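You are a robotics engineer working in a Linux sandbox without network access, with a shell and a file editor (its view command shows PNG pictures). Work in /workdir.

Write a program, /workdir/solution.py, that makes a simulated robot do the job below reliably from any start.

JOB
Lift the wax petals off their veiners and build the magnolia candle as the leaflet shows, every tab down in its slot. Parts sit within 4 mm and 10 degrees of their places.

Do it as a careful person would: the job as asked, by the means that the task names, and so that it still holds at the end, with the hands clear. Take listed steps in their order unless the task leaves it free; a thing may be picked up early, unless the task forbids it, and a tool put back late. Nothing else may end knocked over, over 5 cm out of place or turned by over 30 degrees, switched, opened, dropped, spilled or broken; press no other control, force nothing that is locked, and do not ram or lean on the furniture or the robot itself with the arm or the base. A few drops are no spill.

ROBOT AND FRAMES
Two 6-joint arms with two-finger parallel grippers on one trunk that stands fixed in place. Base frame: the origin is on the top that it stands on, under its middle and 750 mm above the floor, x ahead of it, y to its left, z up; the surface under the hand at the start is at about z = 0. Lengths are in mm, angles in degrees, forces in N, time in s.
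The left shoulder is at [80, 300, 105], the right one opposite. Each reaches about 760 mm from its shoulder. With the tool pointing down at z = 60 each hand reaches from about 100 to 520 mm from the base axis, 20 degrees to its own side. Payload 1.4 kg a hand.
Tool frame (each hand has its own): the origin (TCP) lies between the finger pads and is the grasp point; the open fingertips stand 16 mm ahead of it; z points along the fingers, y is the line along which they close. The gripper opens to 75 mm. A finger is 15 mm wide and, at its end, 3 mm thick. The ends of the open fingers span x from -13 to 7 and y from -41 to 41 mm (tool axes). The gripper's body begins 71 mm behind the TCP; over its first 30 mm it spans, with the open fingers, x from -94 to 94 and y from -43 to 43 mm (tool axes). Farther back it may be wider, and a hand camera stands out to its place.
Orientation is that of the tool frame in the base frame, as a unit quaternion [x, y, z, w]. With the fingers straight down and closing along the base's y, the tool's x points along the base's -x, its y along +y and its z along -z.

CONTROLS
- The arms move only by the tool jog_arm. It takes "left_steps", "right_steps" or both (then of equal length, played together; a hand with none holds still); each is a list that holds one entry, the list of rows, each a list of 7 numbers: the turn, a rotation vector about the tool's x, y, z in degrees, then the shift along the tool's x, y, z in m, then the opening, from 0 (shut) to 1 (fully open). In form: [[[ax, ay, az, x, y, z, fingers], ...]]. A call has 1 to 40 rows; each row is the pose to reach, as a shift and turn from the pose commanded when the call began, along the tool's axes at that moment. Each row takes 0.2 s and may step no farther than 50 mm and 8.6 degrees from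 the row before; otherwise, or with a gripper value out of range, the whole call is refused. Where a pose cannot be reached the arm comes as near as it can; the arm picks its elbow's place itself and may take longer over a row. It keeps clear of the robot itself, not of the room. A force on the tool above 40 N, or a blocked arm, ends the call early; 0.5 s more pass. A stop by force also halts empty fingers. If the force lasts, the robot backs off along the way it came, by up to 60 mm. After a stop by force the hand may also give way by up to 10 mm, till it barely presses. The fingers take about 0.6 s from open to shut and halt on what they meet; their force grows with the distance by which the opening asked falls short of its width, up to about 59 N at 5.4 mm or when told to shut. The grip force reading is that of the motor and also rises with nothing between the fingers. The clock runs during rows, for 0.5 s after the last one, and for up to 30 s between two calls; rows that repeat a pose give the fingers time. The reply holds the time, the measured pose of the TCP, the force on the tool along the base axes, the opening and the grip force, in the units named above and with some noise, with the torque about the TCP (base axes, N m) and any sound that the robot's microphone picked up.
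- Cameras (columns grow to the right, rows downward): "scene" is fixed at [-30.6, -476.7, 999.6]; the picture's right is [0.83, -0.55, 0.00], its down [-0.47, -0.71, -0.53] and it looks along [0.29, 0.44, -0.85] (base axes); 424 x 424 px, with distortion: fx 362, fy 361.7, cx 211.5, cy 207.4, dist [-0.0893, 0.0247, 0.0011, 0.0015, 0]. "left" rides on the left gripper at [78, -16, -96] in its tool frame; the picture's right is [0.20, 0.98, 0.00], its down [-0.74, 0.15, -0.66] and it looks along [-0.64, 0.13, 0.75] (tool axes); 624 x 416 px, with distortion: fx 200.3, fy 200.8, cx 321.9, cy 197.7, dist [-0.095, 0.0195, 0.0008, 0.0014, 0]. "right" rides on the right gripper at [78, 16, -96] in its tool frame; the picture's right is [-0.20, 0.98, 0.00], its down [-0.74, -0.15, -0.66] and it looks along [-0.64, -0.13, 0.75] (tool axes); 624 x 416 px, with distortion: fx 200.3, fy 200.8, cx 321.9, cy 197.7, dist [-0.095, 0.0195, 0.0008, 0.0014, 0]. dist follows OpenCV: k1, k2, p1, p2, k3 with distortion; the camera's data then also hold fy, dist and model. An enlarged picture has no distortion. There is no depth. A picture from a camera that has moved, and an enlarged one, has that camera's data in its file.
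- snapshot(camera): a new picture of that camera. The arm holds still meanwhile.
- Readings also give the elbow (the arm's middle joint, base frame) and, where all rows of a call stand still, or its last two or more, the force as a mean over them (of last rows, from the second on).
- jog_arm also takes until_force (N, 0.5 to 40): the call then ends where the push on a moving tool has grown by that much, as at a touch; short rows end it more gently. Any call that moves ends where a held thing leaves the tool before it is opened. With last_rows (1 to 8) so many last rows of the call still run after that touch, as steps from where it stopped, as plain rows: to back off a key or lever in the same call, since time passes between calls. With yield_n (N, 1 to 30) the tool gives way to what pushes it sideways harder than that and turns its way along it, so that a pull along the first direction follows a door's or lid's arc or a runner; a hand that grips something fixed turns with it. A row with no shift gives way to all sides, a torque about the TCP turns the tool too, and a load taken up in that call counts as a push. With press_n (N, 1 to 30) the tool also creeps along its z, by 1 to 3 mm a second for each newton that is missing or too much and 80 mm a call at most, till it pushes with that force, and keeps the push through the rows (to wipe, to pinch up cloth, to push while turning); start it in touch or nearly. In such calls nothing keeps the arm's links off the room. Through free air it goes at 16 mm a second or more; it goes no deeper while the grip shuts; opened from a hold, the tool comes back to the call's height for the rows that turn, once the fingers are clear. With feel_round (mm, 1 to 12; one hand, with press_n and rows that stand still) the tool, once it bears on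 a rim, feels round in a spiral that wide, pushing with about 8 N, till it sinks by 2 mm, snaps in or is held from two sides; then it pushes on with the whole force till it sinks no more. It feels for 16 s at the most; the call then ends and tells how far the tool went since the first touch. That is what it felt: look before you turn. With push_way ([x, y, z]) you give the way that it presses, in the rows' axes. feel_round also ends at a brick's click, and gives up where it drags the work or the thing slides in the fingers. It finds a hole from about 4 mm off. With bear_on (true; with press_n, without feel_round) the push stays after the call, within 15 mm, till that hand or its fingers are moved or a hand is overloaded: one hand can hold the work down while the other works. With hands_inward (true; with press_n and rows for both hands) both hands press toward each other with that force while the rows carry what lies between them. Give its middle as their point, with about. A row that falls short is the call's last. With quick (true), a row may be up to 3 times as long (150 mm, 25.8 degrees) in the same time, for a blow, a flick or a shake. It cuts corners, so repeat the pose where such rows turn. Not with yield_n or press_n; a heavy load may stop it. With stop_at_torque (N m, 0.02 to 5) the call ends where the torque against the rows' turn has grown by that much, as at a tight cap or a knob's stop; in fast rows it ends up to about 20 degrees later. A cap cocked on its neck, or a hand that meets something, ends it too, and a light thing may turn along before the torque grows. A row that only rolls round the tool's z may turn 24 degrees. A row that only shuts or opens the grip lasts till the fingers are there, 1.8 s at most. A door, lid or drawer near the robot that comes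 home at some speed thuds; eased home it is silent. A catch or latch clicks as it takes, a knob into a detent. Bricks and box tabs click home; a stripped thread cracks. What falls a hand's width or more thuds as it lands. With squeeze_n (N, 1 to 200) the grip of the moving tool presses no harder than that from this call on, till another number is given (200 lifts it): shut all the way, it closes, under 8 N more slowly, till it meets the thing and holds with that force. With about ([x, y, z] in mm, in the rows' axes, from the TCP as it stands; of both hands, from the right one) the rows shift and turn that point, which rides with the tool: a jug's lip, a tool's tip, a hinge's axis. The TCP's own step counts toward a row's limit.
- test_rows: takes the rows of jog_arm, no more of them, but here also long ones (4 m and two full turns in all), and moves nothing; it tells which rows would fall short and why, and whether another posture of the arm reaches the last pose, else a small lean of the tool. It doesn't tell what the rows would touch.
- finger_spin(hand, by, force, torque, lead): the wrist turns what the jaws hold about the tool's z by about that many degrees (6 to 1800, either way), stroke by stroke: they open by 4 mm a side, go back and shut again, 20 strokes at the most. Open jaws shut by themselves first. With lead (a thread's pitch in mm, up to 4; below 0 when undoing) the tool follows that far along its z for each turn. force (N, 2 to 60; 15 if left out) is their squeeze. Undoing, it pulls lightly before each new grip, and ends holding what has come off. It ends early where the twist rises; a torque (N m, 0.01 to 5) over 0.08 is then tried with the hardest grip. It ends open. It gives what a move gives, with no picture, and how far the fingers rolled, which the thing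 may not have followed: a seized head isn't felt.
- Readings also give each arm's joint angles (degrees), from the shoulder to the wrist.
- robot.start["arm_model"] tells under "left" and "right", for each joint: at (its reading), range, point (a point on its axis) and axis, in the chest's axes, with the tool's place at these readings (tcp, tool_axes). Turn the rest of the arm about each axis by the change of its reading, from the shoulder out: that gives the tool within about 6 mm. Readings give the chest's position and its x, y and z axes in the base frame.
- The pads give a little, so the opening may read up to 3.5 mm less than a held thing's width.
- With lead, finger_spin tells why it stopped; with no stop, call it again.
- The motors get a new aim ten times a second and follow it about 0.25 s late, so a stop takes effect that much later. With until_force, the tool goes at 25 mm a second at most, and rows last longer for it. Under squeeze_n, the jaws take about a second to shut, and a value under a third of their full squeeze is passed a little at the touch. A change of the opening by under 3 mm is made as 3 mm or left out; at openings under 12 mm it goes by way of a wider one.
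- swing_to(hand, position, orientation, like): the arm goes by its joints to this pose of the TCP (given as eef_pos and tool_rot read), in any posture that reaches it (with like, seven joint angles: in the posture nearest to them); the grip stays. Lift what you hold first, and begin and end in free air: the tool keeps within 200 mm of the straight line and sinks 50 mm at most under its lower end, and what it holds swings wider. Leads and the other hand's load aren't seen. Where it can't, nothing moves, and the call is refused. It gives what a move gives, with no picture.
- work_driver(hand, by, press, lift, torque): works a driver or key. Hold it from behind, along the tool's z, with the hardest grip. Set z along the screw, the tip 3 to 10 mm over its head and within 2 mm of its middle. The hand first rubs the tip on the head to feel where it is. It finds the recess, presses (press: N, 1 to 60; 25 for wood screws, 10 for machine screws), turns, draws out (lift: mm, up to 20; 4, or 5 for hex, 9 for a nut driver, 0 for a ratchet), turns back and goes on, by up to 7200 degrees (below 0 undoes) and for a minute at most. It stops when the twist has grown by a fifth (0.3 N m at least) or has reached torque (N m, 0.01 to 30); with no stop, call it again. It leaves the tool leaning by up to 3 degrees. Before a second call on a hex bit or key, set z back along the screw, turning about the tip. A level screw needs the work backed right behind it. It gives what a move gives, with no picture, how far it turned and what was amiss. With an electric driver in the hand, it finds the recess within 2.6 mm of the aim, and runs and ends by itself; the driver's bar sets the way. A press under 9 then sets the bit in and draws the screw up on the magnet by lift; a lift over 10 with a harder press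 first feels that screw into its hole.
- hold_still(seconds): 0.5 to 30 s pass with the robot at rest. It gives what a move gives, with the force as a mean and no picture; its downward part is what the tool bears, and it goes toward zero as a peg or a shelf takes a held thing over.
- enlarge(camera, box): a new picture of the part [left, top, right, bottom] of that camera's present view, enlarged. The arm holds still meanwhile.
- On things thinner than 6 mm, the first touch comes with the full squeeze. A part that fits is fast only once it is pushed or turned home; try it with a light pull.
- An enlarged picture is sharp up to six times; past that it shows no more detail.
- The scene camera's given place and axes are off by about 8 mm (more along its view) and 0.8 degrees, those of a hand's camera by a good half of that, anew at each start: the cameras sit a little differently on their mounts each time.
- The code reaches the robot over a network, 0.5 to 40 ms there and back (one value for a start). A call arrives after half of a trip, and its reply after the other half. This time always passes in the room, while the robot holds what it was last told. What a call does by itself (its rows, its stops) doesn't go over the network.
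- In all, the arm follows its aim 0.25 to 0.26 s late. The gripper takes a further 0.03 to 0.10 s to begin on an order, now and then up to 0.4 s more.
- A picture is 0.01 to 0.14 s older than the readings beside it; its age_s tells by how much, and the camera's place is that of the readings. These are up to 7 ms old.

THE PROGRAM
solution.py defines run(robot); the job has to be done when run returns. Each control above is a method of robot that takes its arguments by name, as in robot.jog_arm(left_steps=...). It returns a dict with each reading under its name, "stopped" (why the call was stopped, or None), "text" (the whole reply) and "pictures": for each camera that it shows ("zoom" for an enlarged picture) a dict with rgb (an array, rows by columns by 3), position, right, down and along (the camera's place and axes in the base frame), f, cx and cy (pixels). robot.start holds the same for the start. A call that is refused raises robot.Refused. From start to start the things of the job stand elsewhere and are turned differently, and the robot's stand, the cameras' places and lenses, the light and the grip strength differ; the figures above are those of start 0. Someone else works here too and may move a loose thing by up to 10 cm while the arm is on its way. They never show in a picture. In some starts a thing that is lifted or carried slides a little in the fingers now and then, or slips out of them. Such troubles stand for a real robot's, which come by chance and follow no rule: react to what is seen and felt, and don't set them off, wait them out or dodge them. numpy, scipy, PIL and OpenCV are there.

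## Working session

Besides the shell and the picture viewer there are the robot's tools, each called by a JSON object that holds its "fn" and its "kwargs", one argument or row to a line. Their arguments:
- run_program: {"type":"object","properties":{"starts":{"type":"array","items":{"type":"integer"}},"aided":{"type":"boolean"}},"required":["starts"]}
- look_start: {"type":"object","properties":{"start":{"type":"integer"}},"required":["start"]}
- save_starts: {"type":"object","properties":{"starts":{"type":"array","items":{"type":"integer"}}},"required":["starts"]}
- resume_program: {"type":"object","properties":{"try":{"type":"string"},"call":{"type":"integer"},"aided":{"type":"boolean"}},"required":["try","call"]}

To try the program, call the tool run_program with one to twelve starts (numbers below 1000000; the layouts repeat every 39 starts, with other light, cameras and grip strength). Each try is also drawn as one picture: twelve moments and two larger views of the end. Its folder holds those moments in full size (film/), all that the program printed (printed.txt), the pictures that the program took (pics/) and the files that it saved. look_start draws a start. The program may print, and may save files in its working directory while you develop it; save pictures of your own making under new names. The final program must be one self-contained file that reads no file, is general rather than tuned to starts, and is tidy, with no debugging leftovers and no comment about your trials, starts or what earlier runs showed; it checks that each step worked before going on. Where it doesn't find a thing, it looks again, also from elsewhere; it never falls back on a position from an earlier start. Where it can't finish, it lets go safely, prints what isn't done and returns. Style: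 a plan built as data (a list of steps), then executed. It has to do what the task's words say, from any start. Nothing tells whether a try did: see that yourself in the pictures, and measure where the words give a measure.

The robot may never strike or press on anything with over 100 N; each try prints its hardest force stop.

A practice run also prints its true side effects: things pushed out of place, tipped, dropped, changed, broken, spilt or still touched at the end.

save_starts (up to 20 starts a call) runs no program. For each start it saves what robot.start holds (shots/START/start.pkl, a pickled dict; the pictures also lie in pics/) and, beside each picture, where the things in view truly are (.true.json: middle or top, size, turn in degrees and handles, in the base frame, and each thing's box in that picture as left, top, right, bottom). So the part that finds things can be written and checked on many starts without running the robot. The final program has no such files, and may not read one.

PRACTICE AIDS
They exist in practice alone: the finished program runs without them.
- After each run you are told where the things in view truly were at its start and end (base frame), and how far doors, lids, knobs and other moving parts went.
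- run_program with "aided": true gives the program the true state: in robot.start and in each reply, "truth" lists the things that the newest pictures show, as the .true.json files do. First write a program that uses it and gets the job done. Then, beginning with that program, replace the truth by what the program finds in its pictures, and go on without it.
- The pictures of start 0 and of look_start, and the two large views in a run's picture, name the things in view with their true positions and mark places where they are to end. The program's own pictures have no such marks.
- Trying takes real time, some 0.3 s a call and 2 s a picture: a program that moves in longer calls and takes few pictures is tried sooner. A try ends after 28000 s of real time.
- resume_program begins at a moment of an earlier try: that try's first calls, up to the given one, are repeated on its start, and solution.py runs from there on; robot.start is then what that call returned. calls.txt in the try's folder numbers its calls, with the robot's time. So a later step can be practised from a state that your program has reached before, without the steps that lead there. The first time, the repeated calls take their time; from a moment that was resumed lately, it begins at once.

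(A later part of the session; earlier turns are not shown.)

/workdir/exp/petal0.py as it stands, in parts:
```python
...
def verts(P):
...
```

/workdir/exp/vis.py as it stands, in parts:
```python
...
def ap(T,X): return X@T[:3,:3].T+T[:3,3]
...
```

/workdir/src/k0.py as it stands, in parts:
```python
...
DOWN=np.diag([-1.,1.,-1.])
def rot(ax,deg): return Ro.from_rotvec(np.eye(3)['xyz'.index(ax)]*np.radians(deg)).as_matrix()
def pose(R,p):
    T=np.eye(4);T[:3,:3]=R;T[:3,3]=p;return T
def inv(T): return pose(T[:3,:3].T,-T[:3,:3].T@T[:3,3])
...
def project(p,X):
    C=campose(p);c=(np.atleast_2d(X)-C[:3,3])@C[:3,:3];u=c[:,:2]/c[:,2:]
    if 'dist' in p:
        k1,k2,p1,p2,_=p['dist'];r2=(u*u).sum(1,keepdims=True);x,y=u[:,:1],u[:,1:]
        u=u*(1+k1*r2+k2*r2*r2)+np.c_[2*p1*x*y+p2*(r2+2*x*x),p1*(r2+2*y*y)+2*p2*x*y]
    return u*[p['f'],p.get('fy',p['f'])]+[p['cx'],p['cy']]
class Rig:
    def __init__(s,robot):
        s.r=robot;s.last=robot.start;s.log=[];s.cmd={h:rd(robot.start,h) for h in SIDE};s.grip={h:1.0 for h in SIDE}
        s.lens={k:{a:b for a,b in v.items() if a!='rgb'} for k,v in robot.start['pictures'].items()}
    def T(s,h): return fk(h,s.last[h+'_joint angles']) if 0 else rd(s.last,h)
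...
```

View /workdir/v/a.png

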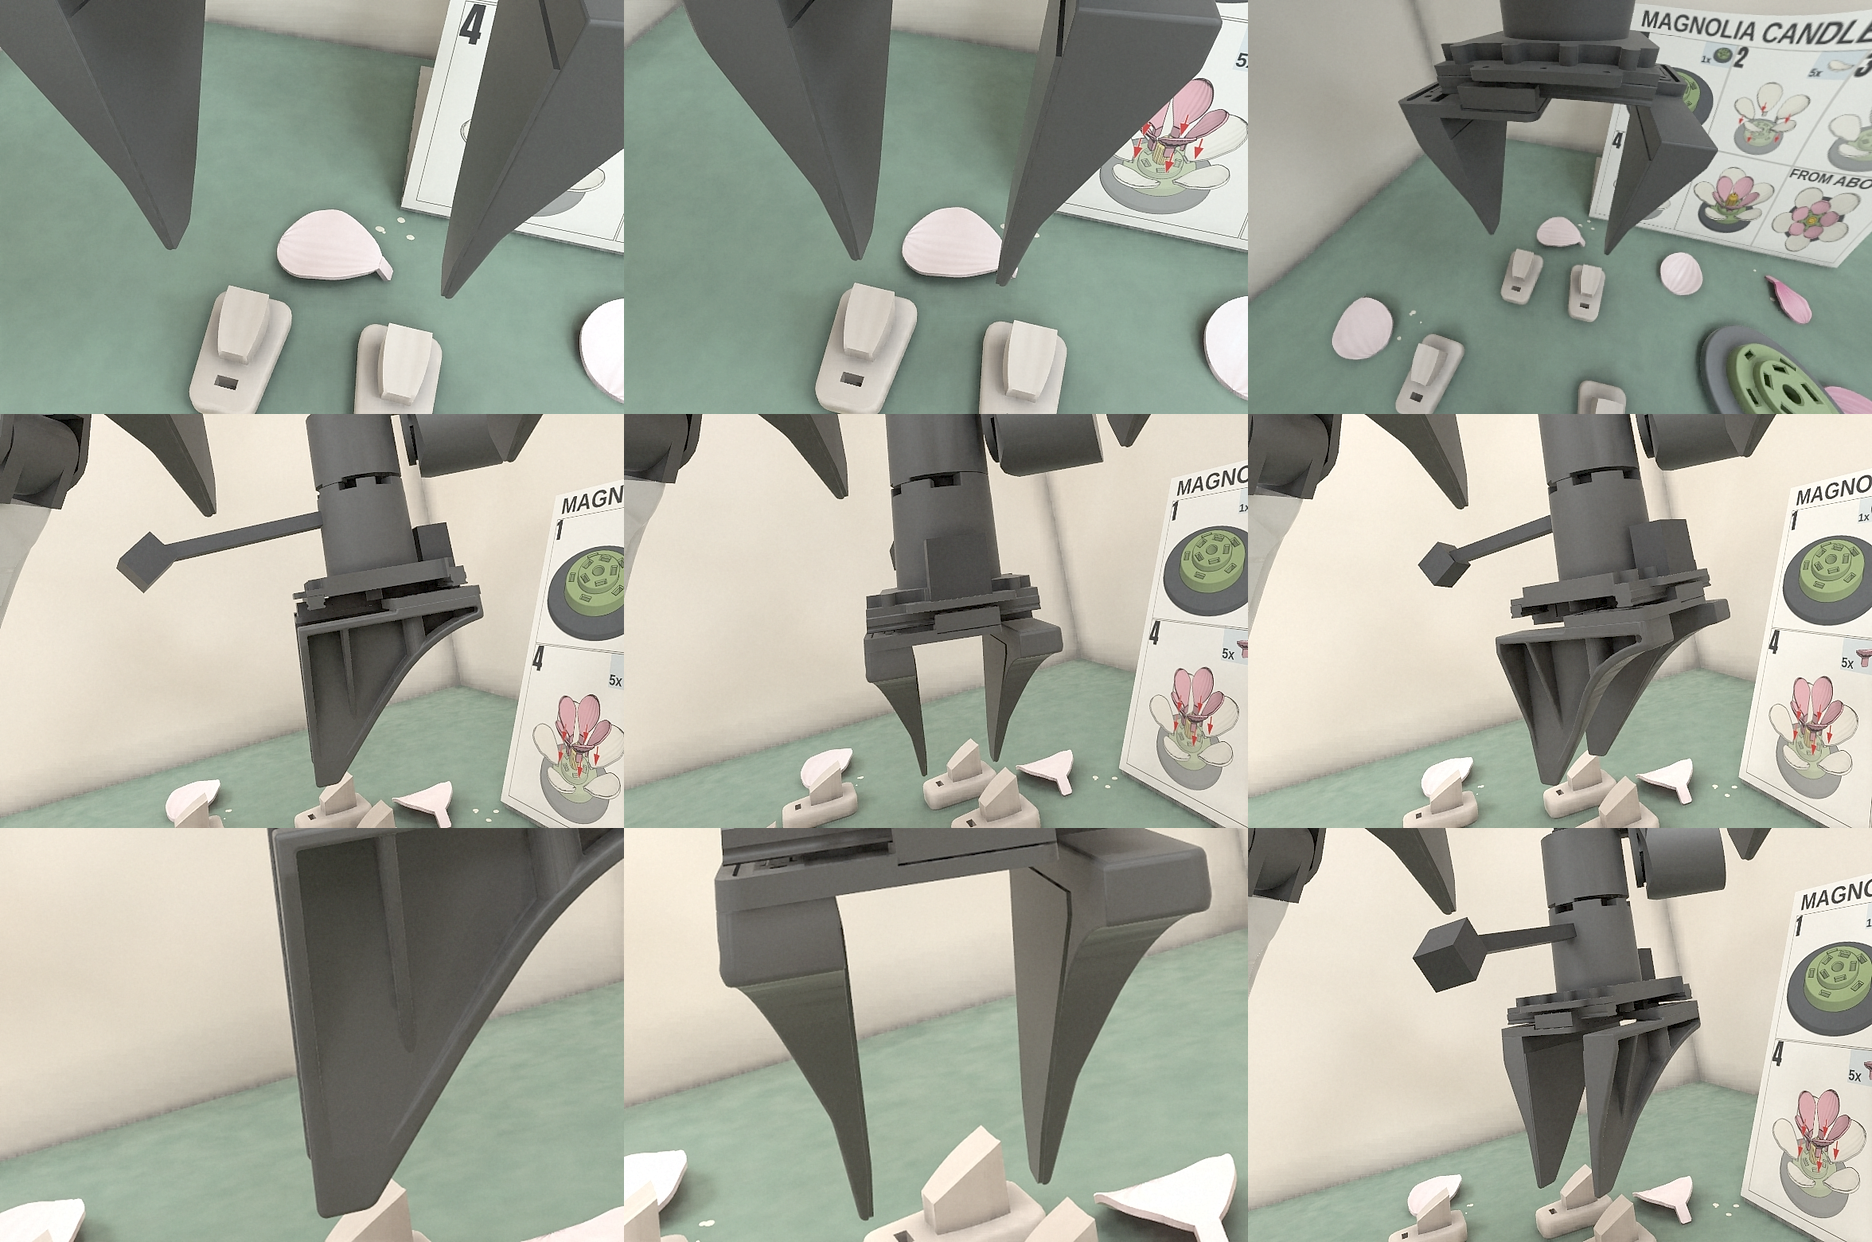

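```bash
cd /workdir && df -h /workdir | tail -1; python3 - <<'E'
import sys;sys.path.insert(0,'src')
from k0 import *
ims=[]
xs=np.arange(900,-300,-4.);ys=np.arange(1000,-1000,-4.)
X=np.stack(np.meshgrid(xs,ys,[0.],indexing='ij'),-1).reshape(-1,3)
for s in range(20):
    st=pickle.load(open('shots/%d/start.pkl'%s,'rb'));p=st['pictures']['scene']
    uv=project(p,X).astype(np.float32).reshape(len(xs),len(ys),2)
    im=cv2.remap(np.ascontiguousarray(p['rgb'][:,:,::-1]),uv,None,cv2.INTER_LINEAR)
    for y in range(-800,801,200): cv2.line(im,((1000-y)//4,0),((1000-y)//4,300),(0,0,255) if y==0 else (255,255,0),1)
    for x in range(-200,801,200): cv2.line(im,(0,(900-x)//4),(500,(900-x)//4),(0,0,255) if x==0 else (255,255,0),1)
    cv2.putText(im,str(s),(5,20),0,.7,(0,0,255),2);ims.append(im)
    I=st['pictures']['left']['rgb'][20:150,200:450].reshape(-1,3);J=st['pictures']['right']['rgb'][20:150,200:450].reshape(-1,3)
    print(s,np.median(I,0),np.median(J,0),st['left_eef_pos'],st['right_eef_pos'])
cv2.imwrite('v/a.png',np.vstack([np.hstack(ims[i:i+4]) for i in range(0,20,4)]))
E
```

```text
/dev/vda        252G  2.5G   79G   4% /
0 [ 87. 108.  94.] [ 96. 114.  97.] [397.8, 293.9, 127.0] [396.6, -294.3, 126.0]
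1 [101. 115.  96.] [107. 120.  97.] [397.5, 294.4, 117.3] [397.5, -293.9, 124.9]
2 [ 97. 116.  99.] [ 84. 105.  91.] [397.2, 294.4, 117.9] [397.6, -294.6, 125.0]
3 [ 98. 114.  99.] [ 92. 105.  88.] [397.6, 294.2, 118.0] [397.8, -294.3, 125.4]
4 [ 91. 109.  95.] [81. 99. 87.] [396.8, 294.6, 117.0] [398.0, -293.6, 124.9]
5 [115. 128. 102.] [111. 134. 111.] [397.9, 294.3, 117.7] [158.5, -538.1, 125.4]
6 [ 95. 107.  88.] [ 91. 112.  92.] [398.2, 294.1, 117.4] [399.1, -295.0, 125.2]
7 [114. 132. 107.] [110. 129. 109.] [397.0, 294.3, 121.9] [158.9, -538.9, 125.7]
8 [ 88. 105.  88.] [ 99. 112.  90.] [397.6, 293.7, 117.4] [398.0, -293.8, 124.8]
9 [109. 126. 104.] [103. 123. 102.] [198.5, 626.6, 111.1] [397.5, -293.8, 125.3]
10 [81. 95. 81.] [ 82. 100.  90.] [396.8, 293.9, 117.7] [397.4, -294.2, 125.4]
11 [81. 94. 78.] [ 89. 102.  86.] [397.2, 294.1, 116.8] [398.6, -294.4, 124.2]
12 [ 91. 113.  98.] [ 95. 116. 101.] [397.0, 293.8, 117.7] [397.3, -294.2, 125.3]
13 [ 89. 106.  91.] [ 90. 102.  86.] [397.1, 293.8, 117.8] [397.9, -294.9, 125.5]
14 [ 92. 107.  91.] [ 87. 102.  86.] [397.5, 294.1, 117.6] [397.6, -294.0, 125.5]
15 [ 90. 108.  91.] [104. 119. 101.] [397.5, 293.9, 111.9] [397.9, -293.8, 124.3]
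16 [ 87. 101.  86.] [ 93. 105.  88.] [396.7, 294.1, 117.4] [397.7, -293.9, 124.7]
17 [100. 111.  91.] [ 97. 117. 100.] [397.6, 293.0, 116.8] [397.8, -294.3, 125.0]
18 [ 99. 117.  99.] [115. 130. 109.] [396.3, 294.3, 122.7] [398.3, -294.5, 124.6]
19 [103. 117.  96.] [ 93. 105.  89.] [397.2, 293.8, 117.0] [397.7, -293.8, 124.6]
```

View /workdir/v/a.png

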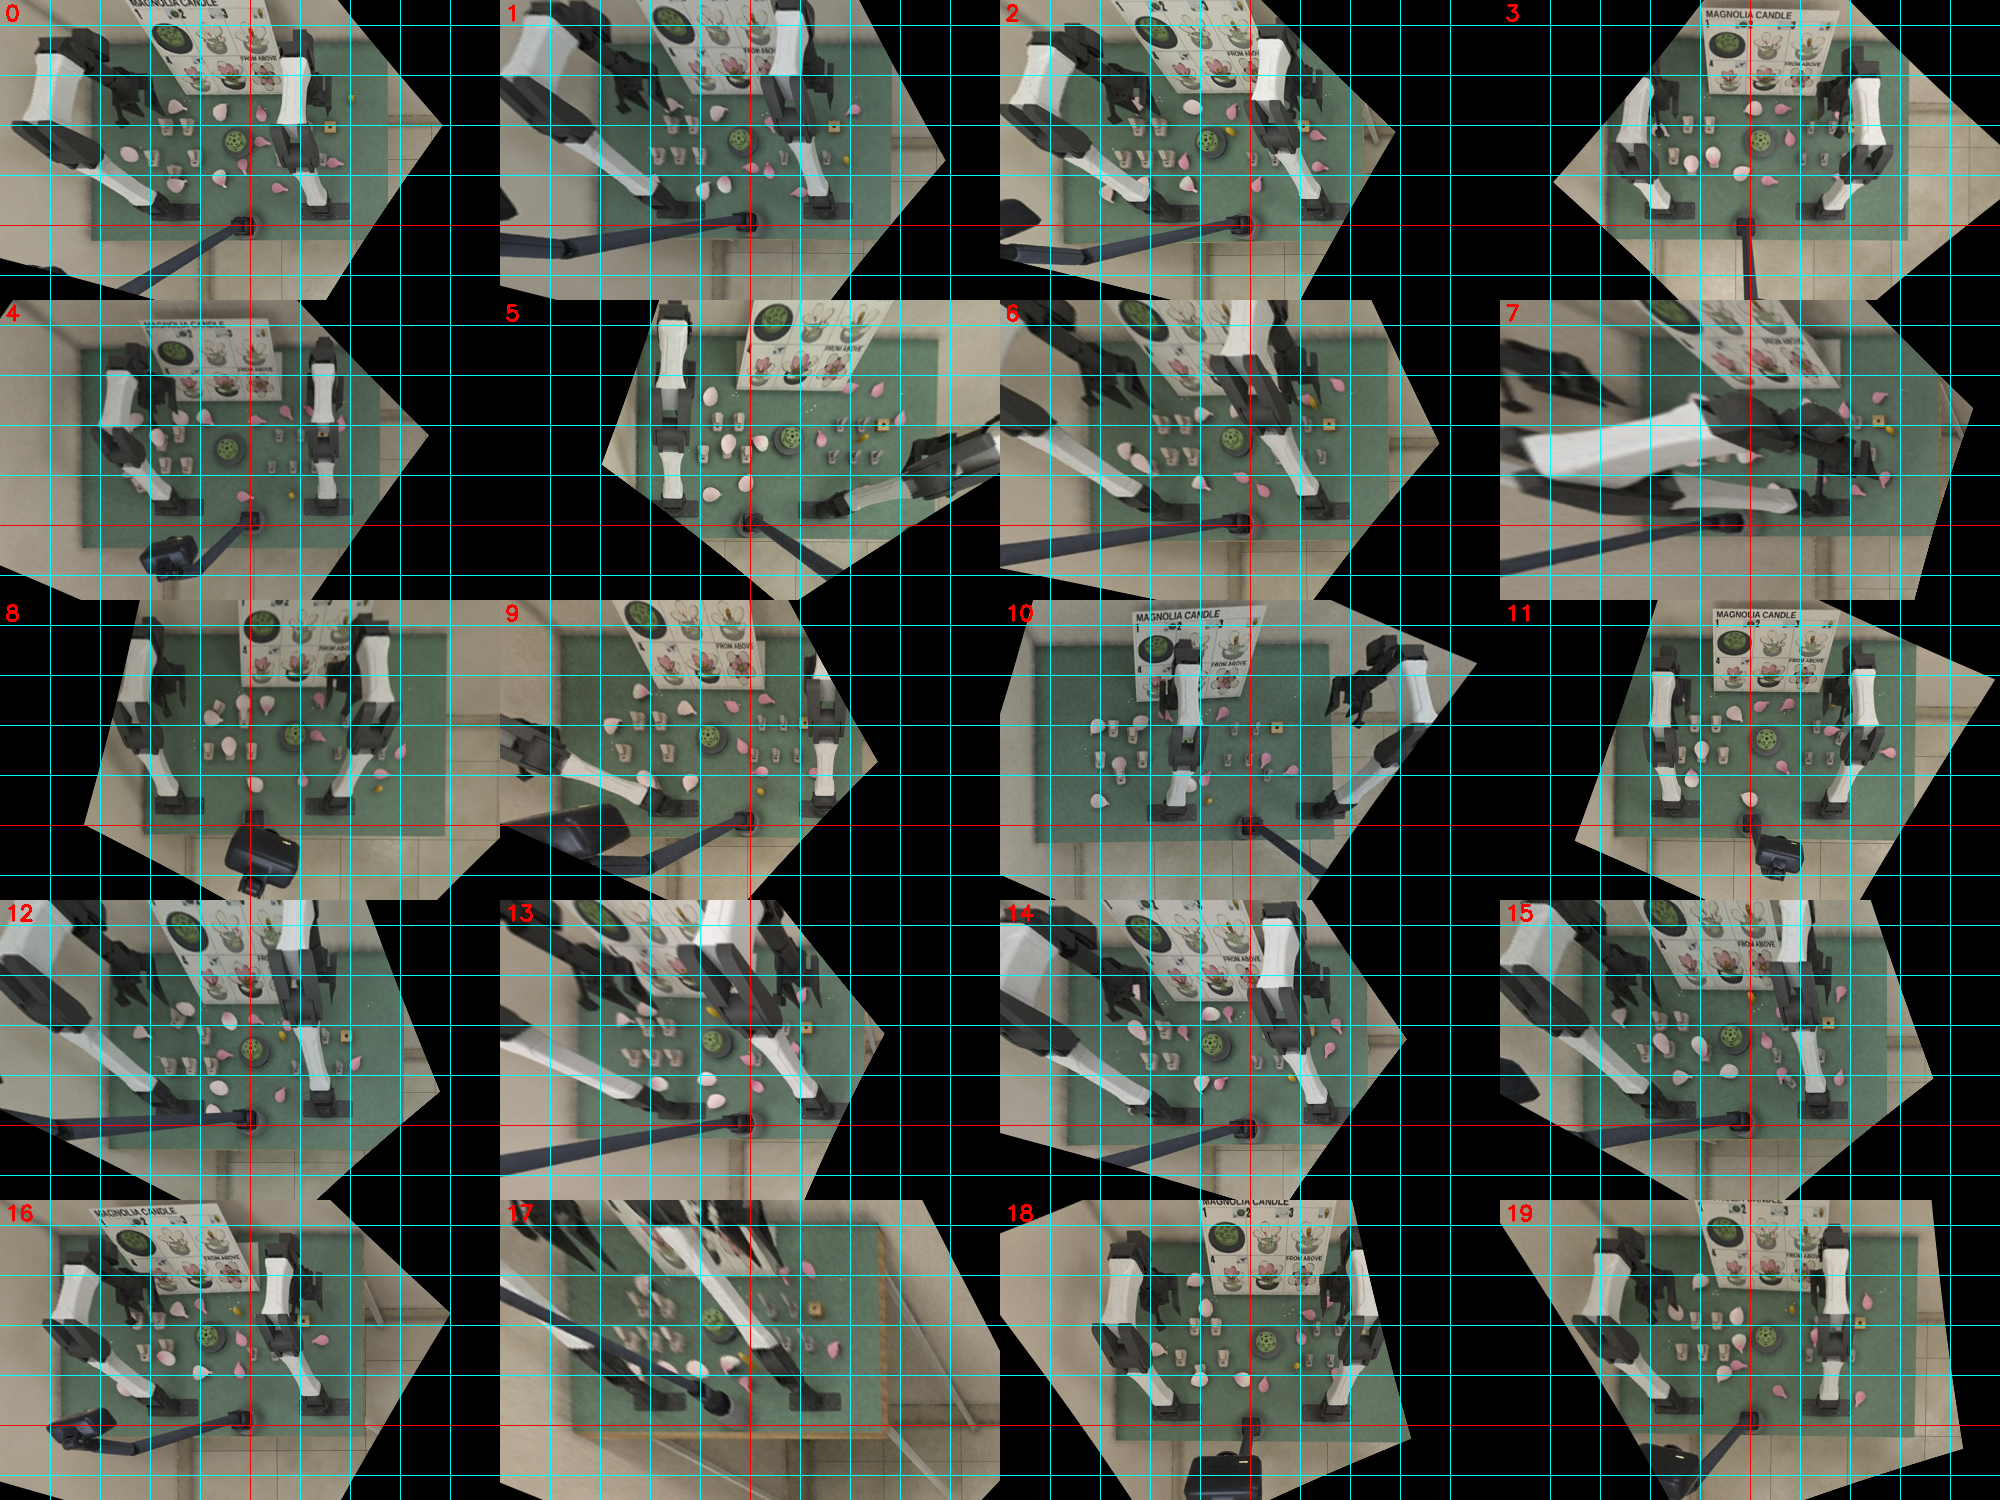

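```bash
cd /workdir && cat > exp/clear.py <<'E'
from petal0 import *
from scipy.spatial import cKDTree
def dense(P):
    X=verts(P);b=X[:len(UU)*18].reshape(len(UU),18,3);o=[]
    for s in np.linspace(0,1,5)[:-1]:
        r=b[:-1]*(1-s)+b[1:]*s
        for t in np.linspace(0,1,5)[:-1]: o.append((r*(1-t)+np.roll(r,1,1)*t).reshape(-1,3))
    return np.concatenate(o),b
zs=[16,-9,-32,-42,-50];xb=[-5.5,-25,-49,-71,-92];th=[2.8,8,15,21,25]
def finger(w):
    o=[]
    for z in np.arange(16,-45,-.7):
        b=np.interp(-z,-np.array(zs),xb);t=np.interp(-z,-np.array(zs),th)
        for x in np.r_[np.arange(b,6.5,.7),6.5]: o+=[[x,w,z],[x,w+t,z]]
        for y in np.arange(0,t,.7): o+=[[b,w+y,z],[6.5,w+y,z]]
    return np.array(o)
for kind,r,tilt,rz in(('pink',18,59.4,6.7),('white',32,39.45,11.5)):
    P=np.load('exp/%s.npy'%kind);D,b=dense(P);rim=(b[:,8]+b[:,9])/2
    print(kind);print(np.c_[UU,rim,ap(pose(rot('y',tilt),[0,0,rz]),rim)[:,[0,2]]][8:20].round(1))
    N=ap(inv(pose(np.eye(3),[r,0,0]))@pose(rot('z',72),rot('z',72)@[r,0,0]),D);tree=cKDTree(N)
    L=pose(rot('y',tilt),[0,0,rz]);rimL=ap(L,rim)
    for fam,phis in (('A',(0,15,28,35)),('B',(-5,5,15,22))):
        for phi in phis:
            R=rot('y',-phi)@DOWN@(np.eye(3) if fam=='A' else rot('z',180));out=[]
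            for u in (.6,.65,.7,.75,.8):
                g=np.array([np.interp(u,UU,rim[:,0]),0,np.interp(u,UU,rim[:,2])]);G=pose(R,g-R@[0.5,0,11])
                uu=np.linspace(.3,.99,200);rr=np.stack([np.interp(uu,UU,rim[:,k]) for k in range(3)],1);t=ap(inv(G),rr)
                ins=(t[:,2]<16)&(t[:,0]<6.5)&(t[:,0]>np.interp(-t[:,2],-np.array(zs),xb));i=np.argmax(rr[:,1]*ins);w=rr[i,1]
                c=[tree.query(ap(G,finger(w-.6+o)),distance_upper_bound=15)[0].min() for o in(0,2.5)]
                low=ap(L@G,np.array([[6.5,0,16],[-5.5,0,16]]))[:,2].min()
                out.append('u%.2f[%.2f-%.2f] %4.1f %4.1f z%.1f'%(u,uu[ins].min(),uu[ins].max(),min(c[0],15),min(c[1],15),low))
            print(fam,'%3d'%phi,' | '.join(out))
E
python3 exp/clear.py
```

```text
pink
[[ 0.4  7.7 15.1 17.5 19.   9. ]
 [ 0.4  9.  16.9 20.5 22.2  9.4]
 [ 0.5 10.3 18.3 23.5 25.4  9.8]
 [ 0.5 11.8 19.4 26.3 28.6  9.9]
 [ 0.6 13.7 20.  28.7 31.6  9.5]
 [ 0.6 16.  20.2 30.6 34.5  8.5]
 [ 0.7 18.4 20.  32.4 37.3  7.4]
 [ 0.7 20.5 19.5 34.5 40.1  6.7]
 [ 0.8 22.3 18.6 36.7 43.   6.2]
 [ 0.8 24.3 17.3 38.9 45.8  5.6]
 [ 0.9 26.5 15.5 40.8 48.6  4.7]
 [ 0.9 27.9 14.2 41.9 50.3  4. ]]
A   0 u0.60[0.49-0.99]  0.2  0.1 z0.8 | u0.65[0.53-0.99]  1.6  0.7 z-0.3 | u0.70[0.57-0.99]  3.7  2.8 z-1.1 | u0.75[0.63-0.99]  5.6  4.8 z-1.5 | u0.80[0.68-0.99]  7.9  6.9 z-2.1
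A  15 u0.60[0.48-0.91]  0.1  0.2 z0.8 | u0.65[0.54-0.96]  1.6  0.5 z-0.4 | u0.70[0.59-0.99]  3.8  2.7 z-1.1 | u0.75[0.63-0.99]  6.2  5.1 z-1.6 | u0.80[0.68-0.99]  8.7  7.6 z-2.2
A  28 u0.60[0.50-0.83]  0.2  0.2 z1.1 | u0.65[0.55-0.88]  1.2  0.2 z0.0 | u0.70[0.60-0.92]  3.5  2.1 z-0.7 | u0.75[0.64-0.95]  5.9  4.6 z-1.2 | u0.80[0.69-0.99]  8.6  7.3 z-1.8
A  35 u0.60[0.50-0.80]  0.1  0.2 z1.5 | u0.65[0.55-0.85]  0.8  0.1 z0.4 | u0.70[0.60-0.89]  3.1  1.6 z-0.4 | u0.75[0.65-0.93]  5.5  4.1 z-0.8 | u0.80[0.70-0.97]  8.2  6.8 z-1.4
B  -5 u0.60[0.50-0.75] 15.0 15.0 z1.0 | u0.65[0.54-0.82] 15.0 15.0 z-0.2 | u0.70[0.58-0.86] 15.0 15.0 z-0.9 | u0.75[0.64-0.90] 15.0 15.0 z-1.4 | u0.80[0.70-0.93] 15.0 15.0 z-2.0
B   5 u0.60[0.48-0.73] 15.0 15.0 z0.8 | u0.65[0.52-0.79] 15.0 15.0 z-0.4 | u0.70[0.57-0.84] 15.0 15.0 z-1.1 | u0.75[0.62-0.88] 15.0 15.0 z-1.6 | u0.80[0.67-0.92] 15.0 15.0 z-2.2
B  15 u0.60[0.47-0.71] 15.0 15.0 z0.8 | u0.65[0.52-0.77] 15.0 15.0 z-0.4 | u0.70[0.57-0.82] 15.0 15.0 z-1.1 | u0.75[0.62-0.87] 15.0 15.0 z-1.6 | u0.80[0.67-0.91] 15.0 15.0 z-2.2
B  22 u0.60[0.47-0.71] 15.0 15.0 z0.9 | u0.65[0.51-0.76] 15.0 15.0 z-0.2 | u0.70[0.56-0.81] 15.0 15.0 z-1.0 | u0.75[0.62-0.86] 15.0 15.0 z-1.4 | u0.80[0.66-0.90] 15.0 15.0 z-2.0
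white
[[ 0.4 16.  24.7 18.1 23.9 15.3]
 [ 0.4 18.8 26.1 20.8 27.8 15.6]
 [ 0.5 21.7 27.2 23.2 31.5 15.6]
 [ 0.5 24.8 27.8 25.  35.1 15. ]
 [ 0.6 28.1 28.1 26.3 38.4 13.9]
 [ 0.6 31.4 28.1 27.2 41.5 12.5]
 [ 0.7 34.6 27.7 28.1 44.6 11.2]
 [ 0.7 37.7 27.  29.3 47.7 10.2]
 [ 0.8 40.7 25.7 30.6 50.8  9.3]
 [ 0.8 43.7 23.9 31.6 53.8  8.1]
 [ 0.9 47.  21.5 32.3 56.8  6.6]
 [ 0.9 49.1 19.6 32.7 58.7  5.5]]
A   0 u0.60[0.51-0.82] 15.0 15.0 z4.9 | u0.65[0.56-0.86] 15.0 15.0 z3.5 | u0.70[0.61-0.90] 15.0 15.0 z2.5 | u0.75[0.65-0.92] 15.0 15.0 z1.6 | u0.80[0.70-0.96] 15.0 15.0 z0.5
A  15 u0.60[0.51-0.76] 15.0 15.0 z5.5 | u0.65[0.56-0.81] 15.0 15.0 z4.1 | u0.70[0.61-0.85] 15.0 15.0 z3.1 | u0.75[0.66-0.89] 15.0 15.0 z2.2 | u0.80[0.71-0.93] 15.0 15.0 z1.1
A  28 u0.60[0.51-0.73] 15.0 14.8 z6.5 | u0.65[0.56-0.79] 15.0 15.0 z5.1 | u0.70[0.61-0.83] 15.0 15.0 z4.1 | u0.75[0.66-0.88] 15.0 15.0 z3.2 | u0.80[0.71-0.92] 15.0 15.0 z2.0
A  35 u0.60[0.51-0.73] 15.0 13.6 z7.1 | u0.65[0.56-0.78] 15.0 15.0 z5.7 | u0.70[0.61-0.83] 15.0 15.0 z4.7 | u0.75[0.66-0.87] 15.0 15.0 z3.8 | u0.80[0.71-0.91] 15.0 15.0 z2.7
B  -5 u0.60[0.49-0.70] 15.0 15.0 z4.8 | u0.65[0.53-0.75] 15.0 15.0 z3.4 | u0.70[0.58-0.80] 15.0 15.0 z2.4 | u0.75[0.63-0.84] 15.0 15.0 z1.5 | u0.80[0.68-0.89] 15.0 15.0 z0.4
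B   5 u0.60[0.48-0.69] 15.0 15.0 z5.0 | u0.65[0.53-0.74] 15.0 15.0 z3.7 | u0.70[0.57-0.80] 15.0 15.0 z2.6 | u0.75[0.62-0.84] 15.0 15.0 z1.8 | u0.80[0.67-0.89] 15.0 15.0 z0.6
B  15 u0.60[0.47-0.69] 15.0 15.0 z5.5 | u0.65[0.51-0.74] 15.0 15.0 z4.1 | u0.70[0.56-0.79] 15.0 15.0 z3.1 | u0.75[0.61-0.84] 15.0 15.0 z2.2 | u0.80[0.66-0.89] 15.0 15.0 z1.1
B  22 u0.60[0.46-0.69] 15.0 15.0 z6.0 | u0.65[0.50-0.74] 15.0 15.0 z4.6 | u0.70[0.55-0.79] 15.0 15.0 z3.6 | u0.75[0.60-0.84] 15.0 15.0 z2.7 | u0.80[0.65-0.89] 15.0 15.0 z1.6
```

```bash
cd /workdir && sed -i 's/tree=cKDTree(N)/tree=cKDTree(np.r_[N,N*[1,-1,1]])/' exp/clear.py && python3 exp/clear.py | grep -E "^B"; python3 - <<'E'
import pickle,cv2,numpy as np
L=pickle.load(open('runs/004_start0/log.pkl','rb'))
f=lambda i:L[i]['pic']['rgb'][::-1,::-1,::-1][:414]
cv2.imwrite('v/a.png',np.vstack([np.hstack([f(i) for i in r]) for r in([28,29,30],[18,20,22])]))
E
```

```text
B  -5 u0.60[0.50-0.75]  0.1  0.1 z1.0 | u0.65[0.54-0.82]  0.5  0.2 z-0.2 | u0.70[0.58-0.86]  2.5  1.0 z-0.9 | u0.75[0.64-0.90]  4.8  3.4 z-1.4 | u0.80[0.70-0.93]  7.5  6.1 z-2.0
B   5 u0.60[0.48-0.73]  0.2  0.0 z0.8 | u0.65[0.52-0.79]  0.2  0.2 z-0.4 | u0.70[0.57-0.84]  1.9  0.4 z-1.1 | u0.75[0.62-0.88]  4.2  2.7 z-1.6 | u0.80[0.67-0.92]  6.7  5.2 z-2.2
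B  15 u0.60[0.47-0.71]  0.2  0.2 z0.8 | u0.65[0.52-0.77]  0.2  0.2 z-0.4 | u0.70[0.57-0.82]  1.2  0.3 z-1.1 | u0.75[0.62-0.87]  3.3  1.8 z-1.6 | u0.80[0.67-0.91]  5.7  4.1 z-2.2
B  22 u0.60[0.47-0.71]  0.2  0.1 z0.9 | u0.65[0.51-0.76]  0.1  0.1 z-0.2 | u0.70[0.56-0.81]  0.7  0.1 z-1.0 | u0.75[0.62-0.86]  2.6  1.1 z-1.4 | u0.80[0.66-0.90]  4.9  3.3 z-2.0
B  -5 u0.60[0.49-0.70] 15.0 13.6 z4.8 | u0.65[0.53-0.75] 15.0 15.0 z3.4 | u0.70[0.58-0.80] 15.0 15.0 z2.4 | u0.75[0.63-0.84] 15.0 15.0 z1.5 | u0.80[0.68-0.89] 15.0 15.0 z0.4
B   5 u0.60[0.48-0.69] 13.5 11.8 z5.0 | u0.65[0.53-0.74] 15.0 13.9 z3.7 | u0.70[0.57-0.80] 15.0 15.0 z2.6 | u0.75[0.62-0.84] 15.0 15.0 z1.8 | u0.80[0.67-0.89] 15.0 15.0 z0.6
B  15 u0.60[0.47-0.69] 11.6  9.7 z5.5 | u0.65[0.51-0.74] 13.1 11.5 z4.1 | u0.70[0.56-0.79] 15.0 13.4 z3.1 | u0.75[0.61-0.84] 15.0 15.0 z2.2 | u0.80[0.66-0.89] 15.0 15.0 z1.1
B  22 u0.60[0.46-0.69] 10.1  8.2 z6.0 | u0.65[0.50-0.74] 11.3  9.6 z4.6 | u0.70[0.55-0.79] 12.9 11.4 z3.6 | u0.75[0.60-0.84] 14.8 13.2 z2.7 | u0.80[0.65-0.89] 15.0 15.0 z1.6
```

View /workdir/v/a.png

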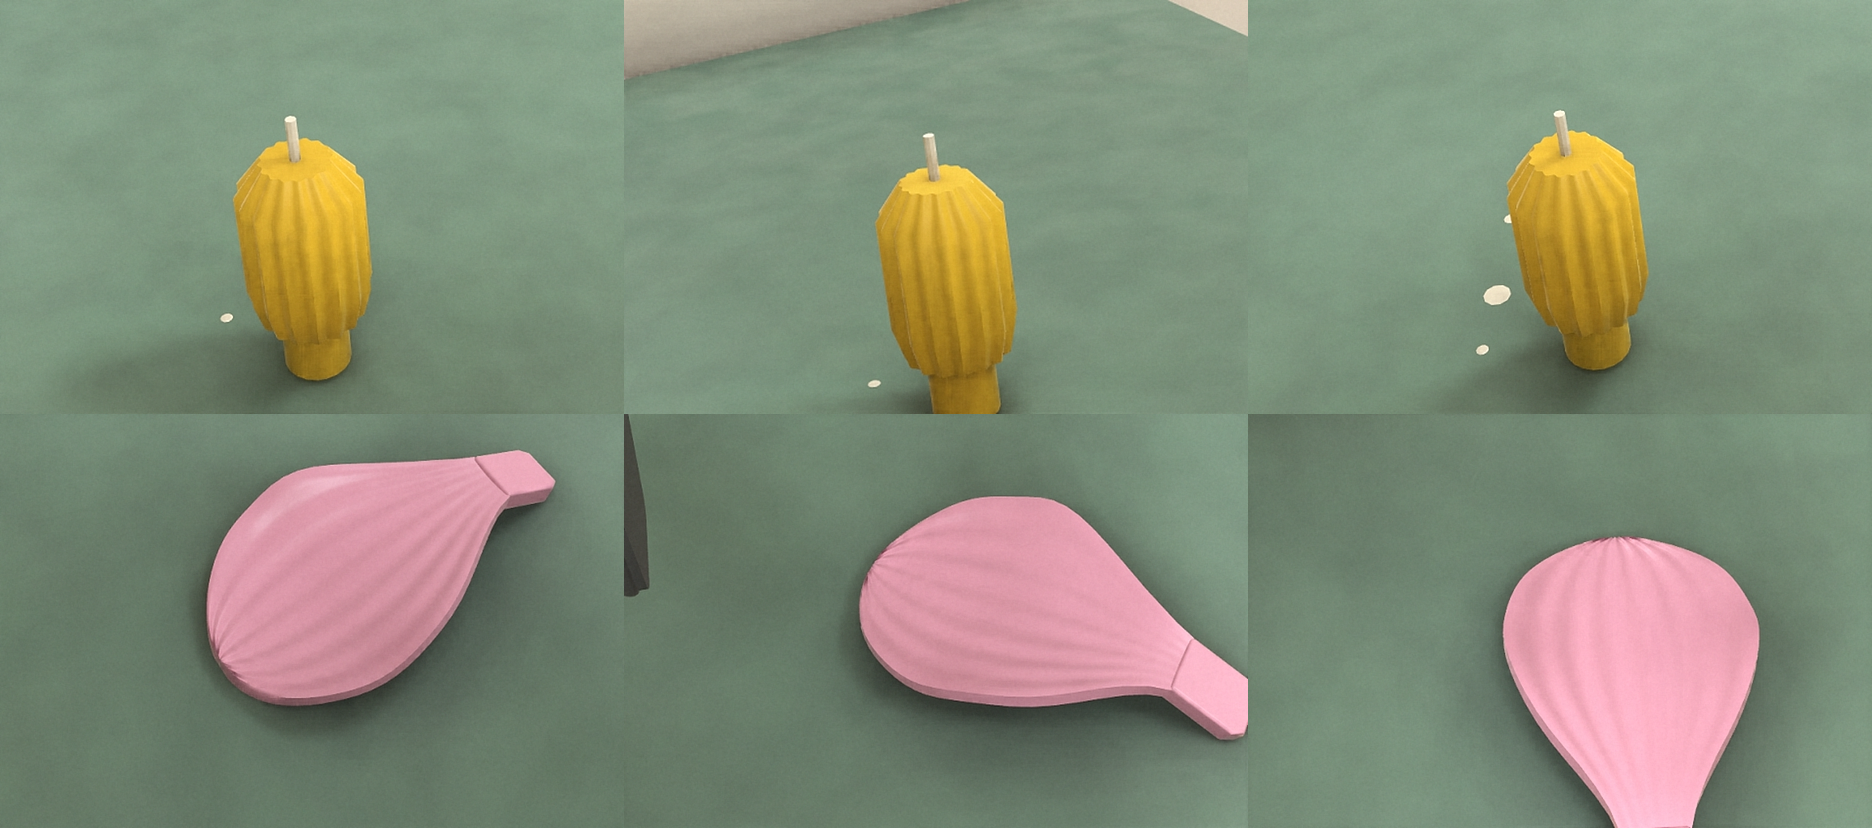

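```bash
mkdir -p /workdir/parts && cd /workdir && cat > parts/a_geometry.py <<'E'
"""Builds the magnolia candle: white petals, then the heart, then pink petals.

The hand cameras fit shape models to the outlines that they see. That calibrates the arms on
the flower base, finds the parts, and measures each held part against its slot before it goes in.
Lengths are in mm and angles in degrees; a pose is a 4 x 4 matrix, a twist is (radians, mm).
"""
import itertools
from dataclasses import dataclass, field

import cv2
import numpy as np
from scipy.interpolate import CubicSpline
from scipy.ndimage import gaussian_filter1d
from scipy.optimize import least_squares
from scipy.spatial.transform import Rotation

cv2.setNumThreads(1)


class Setback(Exception):
    """A step went wrong in a way that a fresh look and another try may mend."""


# ---------------------------------------------------------------- geometry

DOWN = np.diag([-1.0, 1.0, -1.0])
UP = np.array([0.0, 0.0, 1.0])


def rot(axis, degrees):
    angle = np.radians(np.asarray(degrees, float))
    i = "xyz".index(axis)
    j, k = (i + 1) % 3, (i + 2) % 3
    R = np.zeros(angle.shape + (3, 3))
    R[..., i, i] = 1
    R[..., j, j] = R[..., k, k] = np.cos(angle)
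    R[..., k, j] = np.sin(angle)
    R[..., j, k] = -R[..., k, j]
    return R


def pose(R=np.eye(3), at=(0, 0, 0)):
    at = np.asarray(at, float)
    T = np.zeros(np.broadcast_shapes(R.shape[:-2], at.shape[:-1]) + (4, 4))
    T[..., :3, :3], T[..., :3, 3], T[..., 3, 3] = R, at, 1
    return T


def inv(T):
    R = np.swapaxes(T[..., :3, :3], -1, -2)
    return pose(R, -(R @ T[..., :3, 3:])[..., 0])


def apply(T, points):
    """Maps one point or a list of points through one pose or a stack of poses."""
    points = np.asarray(points, float)
    if points.ndim == 1:
        return T[..., :3, :3] @ points + T[..., :3, 3]
    return points @ np.swapaxes(T[..., :3, :3], -1, -2) + T[..., None, :3, 3]


def raised(T, height):
    return pose(at=np.multiply.outer(height, UP)) @ T


def from_twist(twist):
    return pose(Rotation.from_rotvec(twist[..., :3]).as_matrix(), twist[..., 3:])


def to_twist(T):
    return np.concatenate([Rotation.from_matrix(T[..., :3, :3]).as_rotvec(), T[..., :3, 3]], -1)


def adjoint(T):
    """Carries a twist from the frame T to the frame in which T is given."""
    R = T[:3, :3]
    return np.block([[R, np.zeros((3, 3))], [np.cross(T[:3, 3], R.T).T, R]])


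def spread(degrees, mm):
    """Covariance of a twist, from its standard deviations."""
    return np.diag(np.r_[np.radians(degrees) * np.ones(3), mm * np.ones(3)] ** 2)


def norm(v):
    return np.linalg.norm(v, axis=-1)


def unit(v):
    return v / np.maximum(norm(v), 1e-9)[..., None]


def angle_between(a, b):
    return np.degrees(np.arccos(np.clip((unit(a) * unit(b)).sum(-1), -1, 1)))


def grid(*axes):
    """All combinations of the given values, one row each."""
    return np.stack(np.meshgrid(*axes, indexing="ij"), -1).reshape(-1, len(axes)).astype(float)
E
cat > parts/b_arm.py <<'E'


# ---------------------------------------------------------------- arms

SIDES = {"left": 1.0, "right": -1.0}
UPPER_ARM, FOREARM, WRIST = 264.0, np.array([245.0, 0, 60]), 74.0
WRIST_TO_TCP = np.array([44.0, 0, 166.3])
JOINT_LOW = np.array([-140.0, -60, 2, -88, -75, -118])
JOINT_HIGH = np.array([140.0, 118, 170, 88, 75, 118])
FULL_OPENING = 75.0
JOINT_SCATTER = 0.12        # how far friction lets a joint stop from where it was sent
JOINT_SETS = np.array(list(itertools.product([False, True], repeat=6)))


def chain(side, q):
    """Elbow, wrist and tool pose at the joint angles q."""
    R = rot("z", q[..., 0])
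    shoulder = [60, 300 * side, 105] + R @ [20, 0, 0]
    R = R @ rot("y", q[..., 1])
    elbow = shoulder + R @ [0, 0, UPPER_ARM]
    R = R @ rot("y", q[..., 2] - 90)
    wrist = elbow + R @ FOREARM
    R = R @ rot("y", q[..., 3] - 90)
    wrist = wrist - R @ [0, 0, WRIST]
    R = R @ rot("x", q[..., 4]) @ DOWN @ rot("z", q[..., 5])
    return elbow, wrist, pose(R, wrist + R @ WRIST_TO_TCP)


def forward(side, q):
    return chain(side, q)[2]


def inverse(side, T):
    """Joint angles for the tool pose T; NaN where it is out of reach."""
    x, y, z = np.moveaxis(apply(T, -WRIST_TO_TCP) - [60, 300 * side, 105], -1, 0)
    yaw = np.arctan2(y, x)
    Q = rot("z", -np.degrees(yaw)) @ T[..., :3, :3] @ DOWN
    lean = np.arctan2(Q[..., 0, 2], Q[..., 2, 2])
    out, up = np.hypot(x, y) - 20 + WRIST * np.sin(lean), z + WRIST * np.cos(lean)
    forearm = norm(FOREARM)
    cosine = (out ** 2 + up ** 2 - UPPER_ARM ** 2 - forearm ** 2) / (2 * UPPER_ARM * forearm)
    bend = np.arccos(np.where(abs(cosine) <= 1, cosine, np.nan))
    lift = np.arctan2(out, up) - np.arctan2(forearm * np.sin(bend), UPPER_ARM + forearm * cosine)
    elbow = bend + np.arctan2(FOREARM[2], FOREARM[0])
    return np.degrees(np.stack([yaw, lift, elbow, lean + np.pi - lift - elbow,
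                                np.arcsin(np.clip(-Q[..., 1, 2], -1, 1)),
                                -np.arctan2(Q[..., 1, 0], Q[..., 1, 1])], -1))


def margin(q):
    """Degrees left before the nearest joint limit."""
    return np.nan_to_num(np.minimum(q - JOINT_LOW, JOINT_HIGH - q).min(-1), nan=-99.0)


def camera_pose(data):
    return pose(np.c_[data["right"], data["down"], data["along"]], data["position"])


class Arm:
    """One arm. Joint angles are as the motors read them, poses are calibrated."""

    def __init__(self, robot, name):
        self.robot, self.name, self.side = robot, name, SIDES[name]
        self.offsets, self.mount_error = np.zeros(6), np.zeros(6)
        self.band_bias = np.zeros((2, 6))
        self.opening = FULL_OPENING
        self.read(robot.start)
        self.command = self.q
        self.lens = robot.start["pictures"][name]
        self.nominal_mount = inv(forward(self.side, self.q)) @ camera_pose(self.lens)

    def read(self, reply):
        s, j = self.side, reply[self.name + "_joint angles"]
        q = np.array([-s * j[0], j[1], j[3], j[4], s * (j[5] - 90), -s * j[6]])
        tcp = forward(s, q)[:3, 3]
        J = (forward(s, q + 0.01 * np.eye(6))[:, :3, 3] - tcp) / 0.01
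        self.q = q + J @ np.linalg.solve(J.T @ J + 4 * np.eye(3), reply[self.name + "_eef_pos"] - tcp)
        self.width = reply[self.name + "_gripper_width"]

    @property
    def mount(self):
        return self.nominal_mount @ from_twist(self.mount_error)

    def tool(self, q=None):
        return forward(self.side, (self.q if q is None else q) + self.offsets)

    def solve(self, T):
        return inverse(self.side, T) - self.offsets

    def band(self, q, direction):
        """How far the command must lead each joint for it to move against its friction."""
        reach = norm(chain(self.side, q)[1][..., :2] - [60, 300 * self.side])
        half = np.zeros_like(q) + [0.36, 0, 0.75, 0.7, 0.65, 0.58]
        half[..., 1] = np.clip(0.1 + 0.0026 * reach, 0.5, 1.5)
        bias = self.band_bias
        return direction * (half + (bias[0] - bias[1]) / 2) + bias.mean(0)

    def synchronise(self):
        """Makes the robot's commanded pose known: the pose where the arm stands."""
        T, s = forward(self.side, self.q), self.side
        q = self.command = self.q
        try:
            self.read(self.robot.swing_to(
                hand=self.name, position=T[:3, 3].tolist(),
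                orientation=Rotation.from_matrix(T[:3, :3]).as_quat().tolist(),
                like=[float(a) for a in (-s * q[0], q[1], 0, q[2], q[3], 90 + s * q[4], -s * q[5])]))
        except self.robot.Refused:
            self.read(self.robot.hold_still(seconds=0.5))

    def send(self, commands, **options):
        """Plays joint commands as rows; raises Setback if the robot didn't follow them all."""
        rows = []
        for a, b in zip([self.command, *commands], commands):
            parts = int(self.steps(a, b, 44, 8.0) + 1)
            rows += list(np.linspace(a, b, parts + 1)[1:])
        for first in range(0, len(rows), 21):
            chunk = np.array(rows[first:first + 21])
            twists = to_twist(inv(forward(self.side, self.command)) @ forward(self.side, chunk))
            steps = np.c_[np.degrees(twists[:, :3]), twists[:, 3:] / 1000,
                          np.full(len(chunk), self.opening / FULL_OPENING)]
            try:
                reply = self.robot.jog_arm(**{self.name + "_steps": [steps.tolist()]}, **options)
            except self.robot.Refused as refusal:
                self.synchronise()
                raise Setback(f"a move was refused: {refusal}")
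            self.read(reply)
            self.command = chunk[-1]
            if reply["stopped"] or "short by" in reply["text"]:
                self.synchronise()
                raise Setback(f"the {self.name} arm stopped short: {reply['stopped']}")

    def steps(self, a, b, mm, degrees):
        """Length of the joint move from a to b, in steps of at most the given size."""
        T = forward(self.side, np.linspace(a, b, 5))
        twists = to_twist(inv(T[:-1]) @ T[1:])
        return 4 * max(norm(twists[:, 3:]).max() / mm, np.degrees(norm(twists[:, :3])).max() / degrees)

    def follow(self, waypoints, pace=36.0, rest=2):
        """Moves through joint waypoints at up to pace mm a row, leading each joint by its friction."""
        start, commands, direction = self.q, [], np.zeros(6)
        for a, b in zip([start, *waypoints], waypoints):
            direction = np.where(abs(b - a) > 0.02, np.sign(b - a), direction)
            parts = int(self.steps(a, b, pace, min(7.0, pace / 2.5)) + 1)
            path = np.linspace(a, b, parts + 1)[1 if commands else 0:]
            commands += list(path + self.band(path, direction))
        self.send(commands + commands[-1:] * rest)
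        moved = (direction != 0) & (abs(self.q - start) > 0.08) & (rest > 0)
        lag = np.clip(self.command - self.q - self.band(self.q, direction), -0.3, 0.3)
        self.band_bias[0] += 0.35 * lag * (moved & (direction > 0))
        self.band_bias[1] += 0.35 * lag * (moved & (direction < 0))
        self.band_bias = np.clip(self.band_bias, -0.5, 0.5)

    def rates(self, frame):
        """Turn and shift of a frame that rides on the tool, per degree of each joint, in base axes."""
        here, moved = self.tool() @ frame, self.tool(self.q + 0.01 * np.eye(6)) @ frame
        turns = Rotation.from_matrix(moved[:, :3, :3] @ here[:3, :3].T).as_rotvec(degrees=True)
        return np.c_[turns, moved[:, :3, 3] - here[:3, 3]].T / 0.01

    def miss(self, frame, goal):
        """Turn (degrees) and shift that would bring a frame on the tool to its goal."""
        here = self.tool() @ frame
        turn = Rotation.from_matrix(goal[:3, :3] @ here[:3, :3].T).as_rotvec(degrees=True)
        return np.r_[turn, goal[:3, 3] - here[:3, 3]]

    def correction(self, frame, goal, tolerance):
        """The joint move that best mends the miss, given that every joint that moves adds scatter."""
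        J, miss = self.rates(frame) / tolerance[:, None], self.miss(frame, goal) / tolerance
        sets = J * JOINT_SETS[:, None, :]
        moves = np.linalg.pinv(sets) @ miss
        moves = np.clip(self.q + moves, JOINT_LOW + 1.5, JOINT_HIGH - 1.5) - self.q
        cost = norm(moves @ J.T - miss) ** 2 + JOINT_SCATTER ** 2 * (sets ** 2).sum((1, 2))
        best = cost[1:].argmin() + 1
        return moves[best] * JOINT_SETS[best]

    def settle(self, frame, goal, tolerance, tries=6):
        """Nudges a frame on the tool to within tolerance (turns, then shifts) of its goal."""
        tolerance, shove = np.asarray(tolerance, float), np.zeros(6)
        for _ in range(tries):
            if (abs(self.miss(frame, goal)) <= tolerance).all():
                return True
            before, move = self.q, self.correction(frame, goal, tolerance)
            self.follow([before + move + np.sign(move) * (shove - 0.04) * (abs(move) > 0.04)], pace=6, rest=1)
            shove = np.where((abs(move) > 0.02) & (abs(self.q - before) < 0.04), shove + 0.1, 0)
        return bool((abs(self.miss(frame, goal)) <= tolerance).all())

    def set_fingers(self, opening, **options):
        self.opening = float(np.clip(opening, 0, FULL_OPENING))
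        self.send([self.q + self.band(self.q, 0)] * 3, **options)
E
python3 - <<'E'
import sys,pickle,numpy as np
src=open('/workdir/parts/a_geometry.py').read()+open('/workdir/parts/b_arm.py').read()
exec(src)
np.set_printoptions(precision=2,suppress=True,linewidth=170)
class R: pass
M={'left':[],'right':[]}
for s in range(20):
    r=R();r.start=pickle.load(open('/workdir/shots/%d/start.pkl'%s,'rb'))
    for h in SIDES:
        a=Arm(r,h);M[h].append(a.nominal_mount)
        assert abs(a.solve(a.tool())-a.q).max()<1e-6
for h in M:
    t=to_twist(inv(M[h][0])@np.array(M[h]));print(h,np.degrees(t[:,:3].std(0)),t[:,3:].std(0));print(np.mean(M[h],0).round(4).tolist())
print([ (round(pickle.load(open('/workdir/shots/%d/start.pkl'%s,'rb'))['pictures']['left']['f'])) for s in range(20)])
E
```

```text
left [0.06 0.06 0.07] [0.35 0.3  0.55]
[[0.2032, -0.7386, -0.6428, 78.1581], [0.9791, 0.1532, 0.1335, -16.2849], [-0.0001, -0.6565, 0.7543, -95.7339], [0.0, 0.0, 0.0, 1.0]]
right [0.08 0.05 0.07] [0.46 0.4  0.29]
[[-0.2029, -0.7386, -0.6429, 78.2058], [0.9792, -0.1532, -0.133, 16.2242], [-0.0003, -0.6565, 0.7543, -96.7462], [0.0, 0.0, 0.0, 1.0]]
[200, 200, 200, 200, 200, 200, 200, 200, 200, 200, 200, 200, 200, 200, 200, 200, 200, 200, 200, 200]
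```

```bash
cd /workdir && python3 - <<'E'
import sys,pickle,numpy as np
exec(open('/workdir/parts/a_geometry.py').read()+open('/workdir/parts/b_arm.py').read())
np.set_printoptions(precision=2,suppress=True,linewidth=170)
class R: pass
r=R();r.start=pickle.load(open('/workdir/shots/0/start.pkl','rb'))
for f in('runs/006_start0/log2.pkl','runs/006_start39/log2.pkl','runs/007_start0/log.pkl'):
  L=pickle.load(open(f,'rb'))
  for h in SIDES:
    a=Arm(r,h);M=[]
    for e in L:
        if e['cam']==h: a.read(e['rd']);M.append(inv(a.tool())@camera_pose(e['pic']))
    M=np.array(M);t=to_twist(inv(M[0])@M);print(f,h,len(M),np.degrees(t[:,:3].std(0)),t[:,3:].std(0),np.median(M[:,:3,3],0))
E
```

```text
runs/006_start0/log2.pkl left 123 [0.06 0.03 0.05] [0.17 0.29 0.27] [ 78.48 -16.65 -95.83]
runs/006_start0/log2.pkl right 115 [0.06 0.06 0.06] [0.35 0.25 0.23] [ 78.15  15.7  -96.84]
runs/006_start39/log2.pkl left 122 [0.04 0.03 0.04] [0.31 0.17 0.22] [ 78.68 -16.22 -96.  ]
runs/006_start39/log2.pkl right 116 [0.05 0.03 0.03] [0.3  0.19 0.22] [ 78.53  16.35 -96.85]
runs/007_start0/log.pkl left 7 [0.03 0.02 0.02] [0.05 0.06 0.04] [ 78.61 -16.52 -95.85]
runs/007_start0/log.pkl right 19 [0.03 0.05 0.1 ] [0.14 0.08 0.12] [ 77.94  15.84 -97.02]
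```

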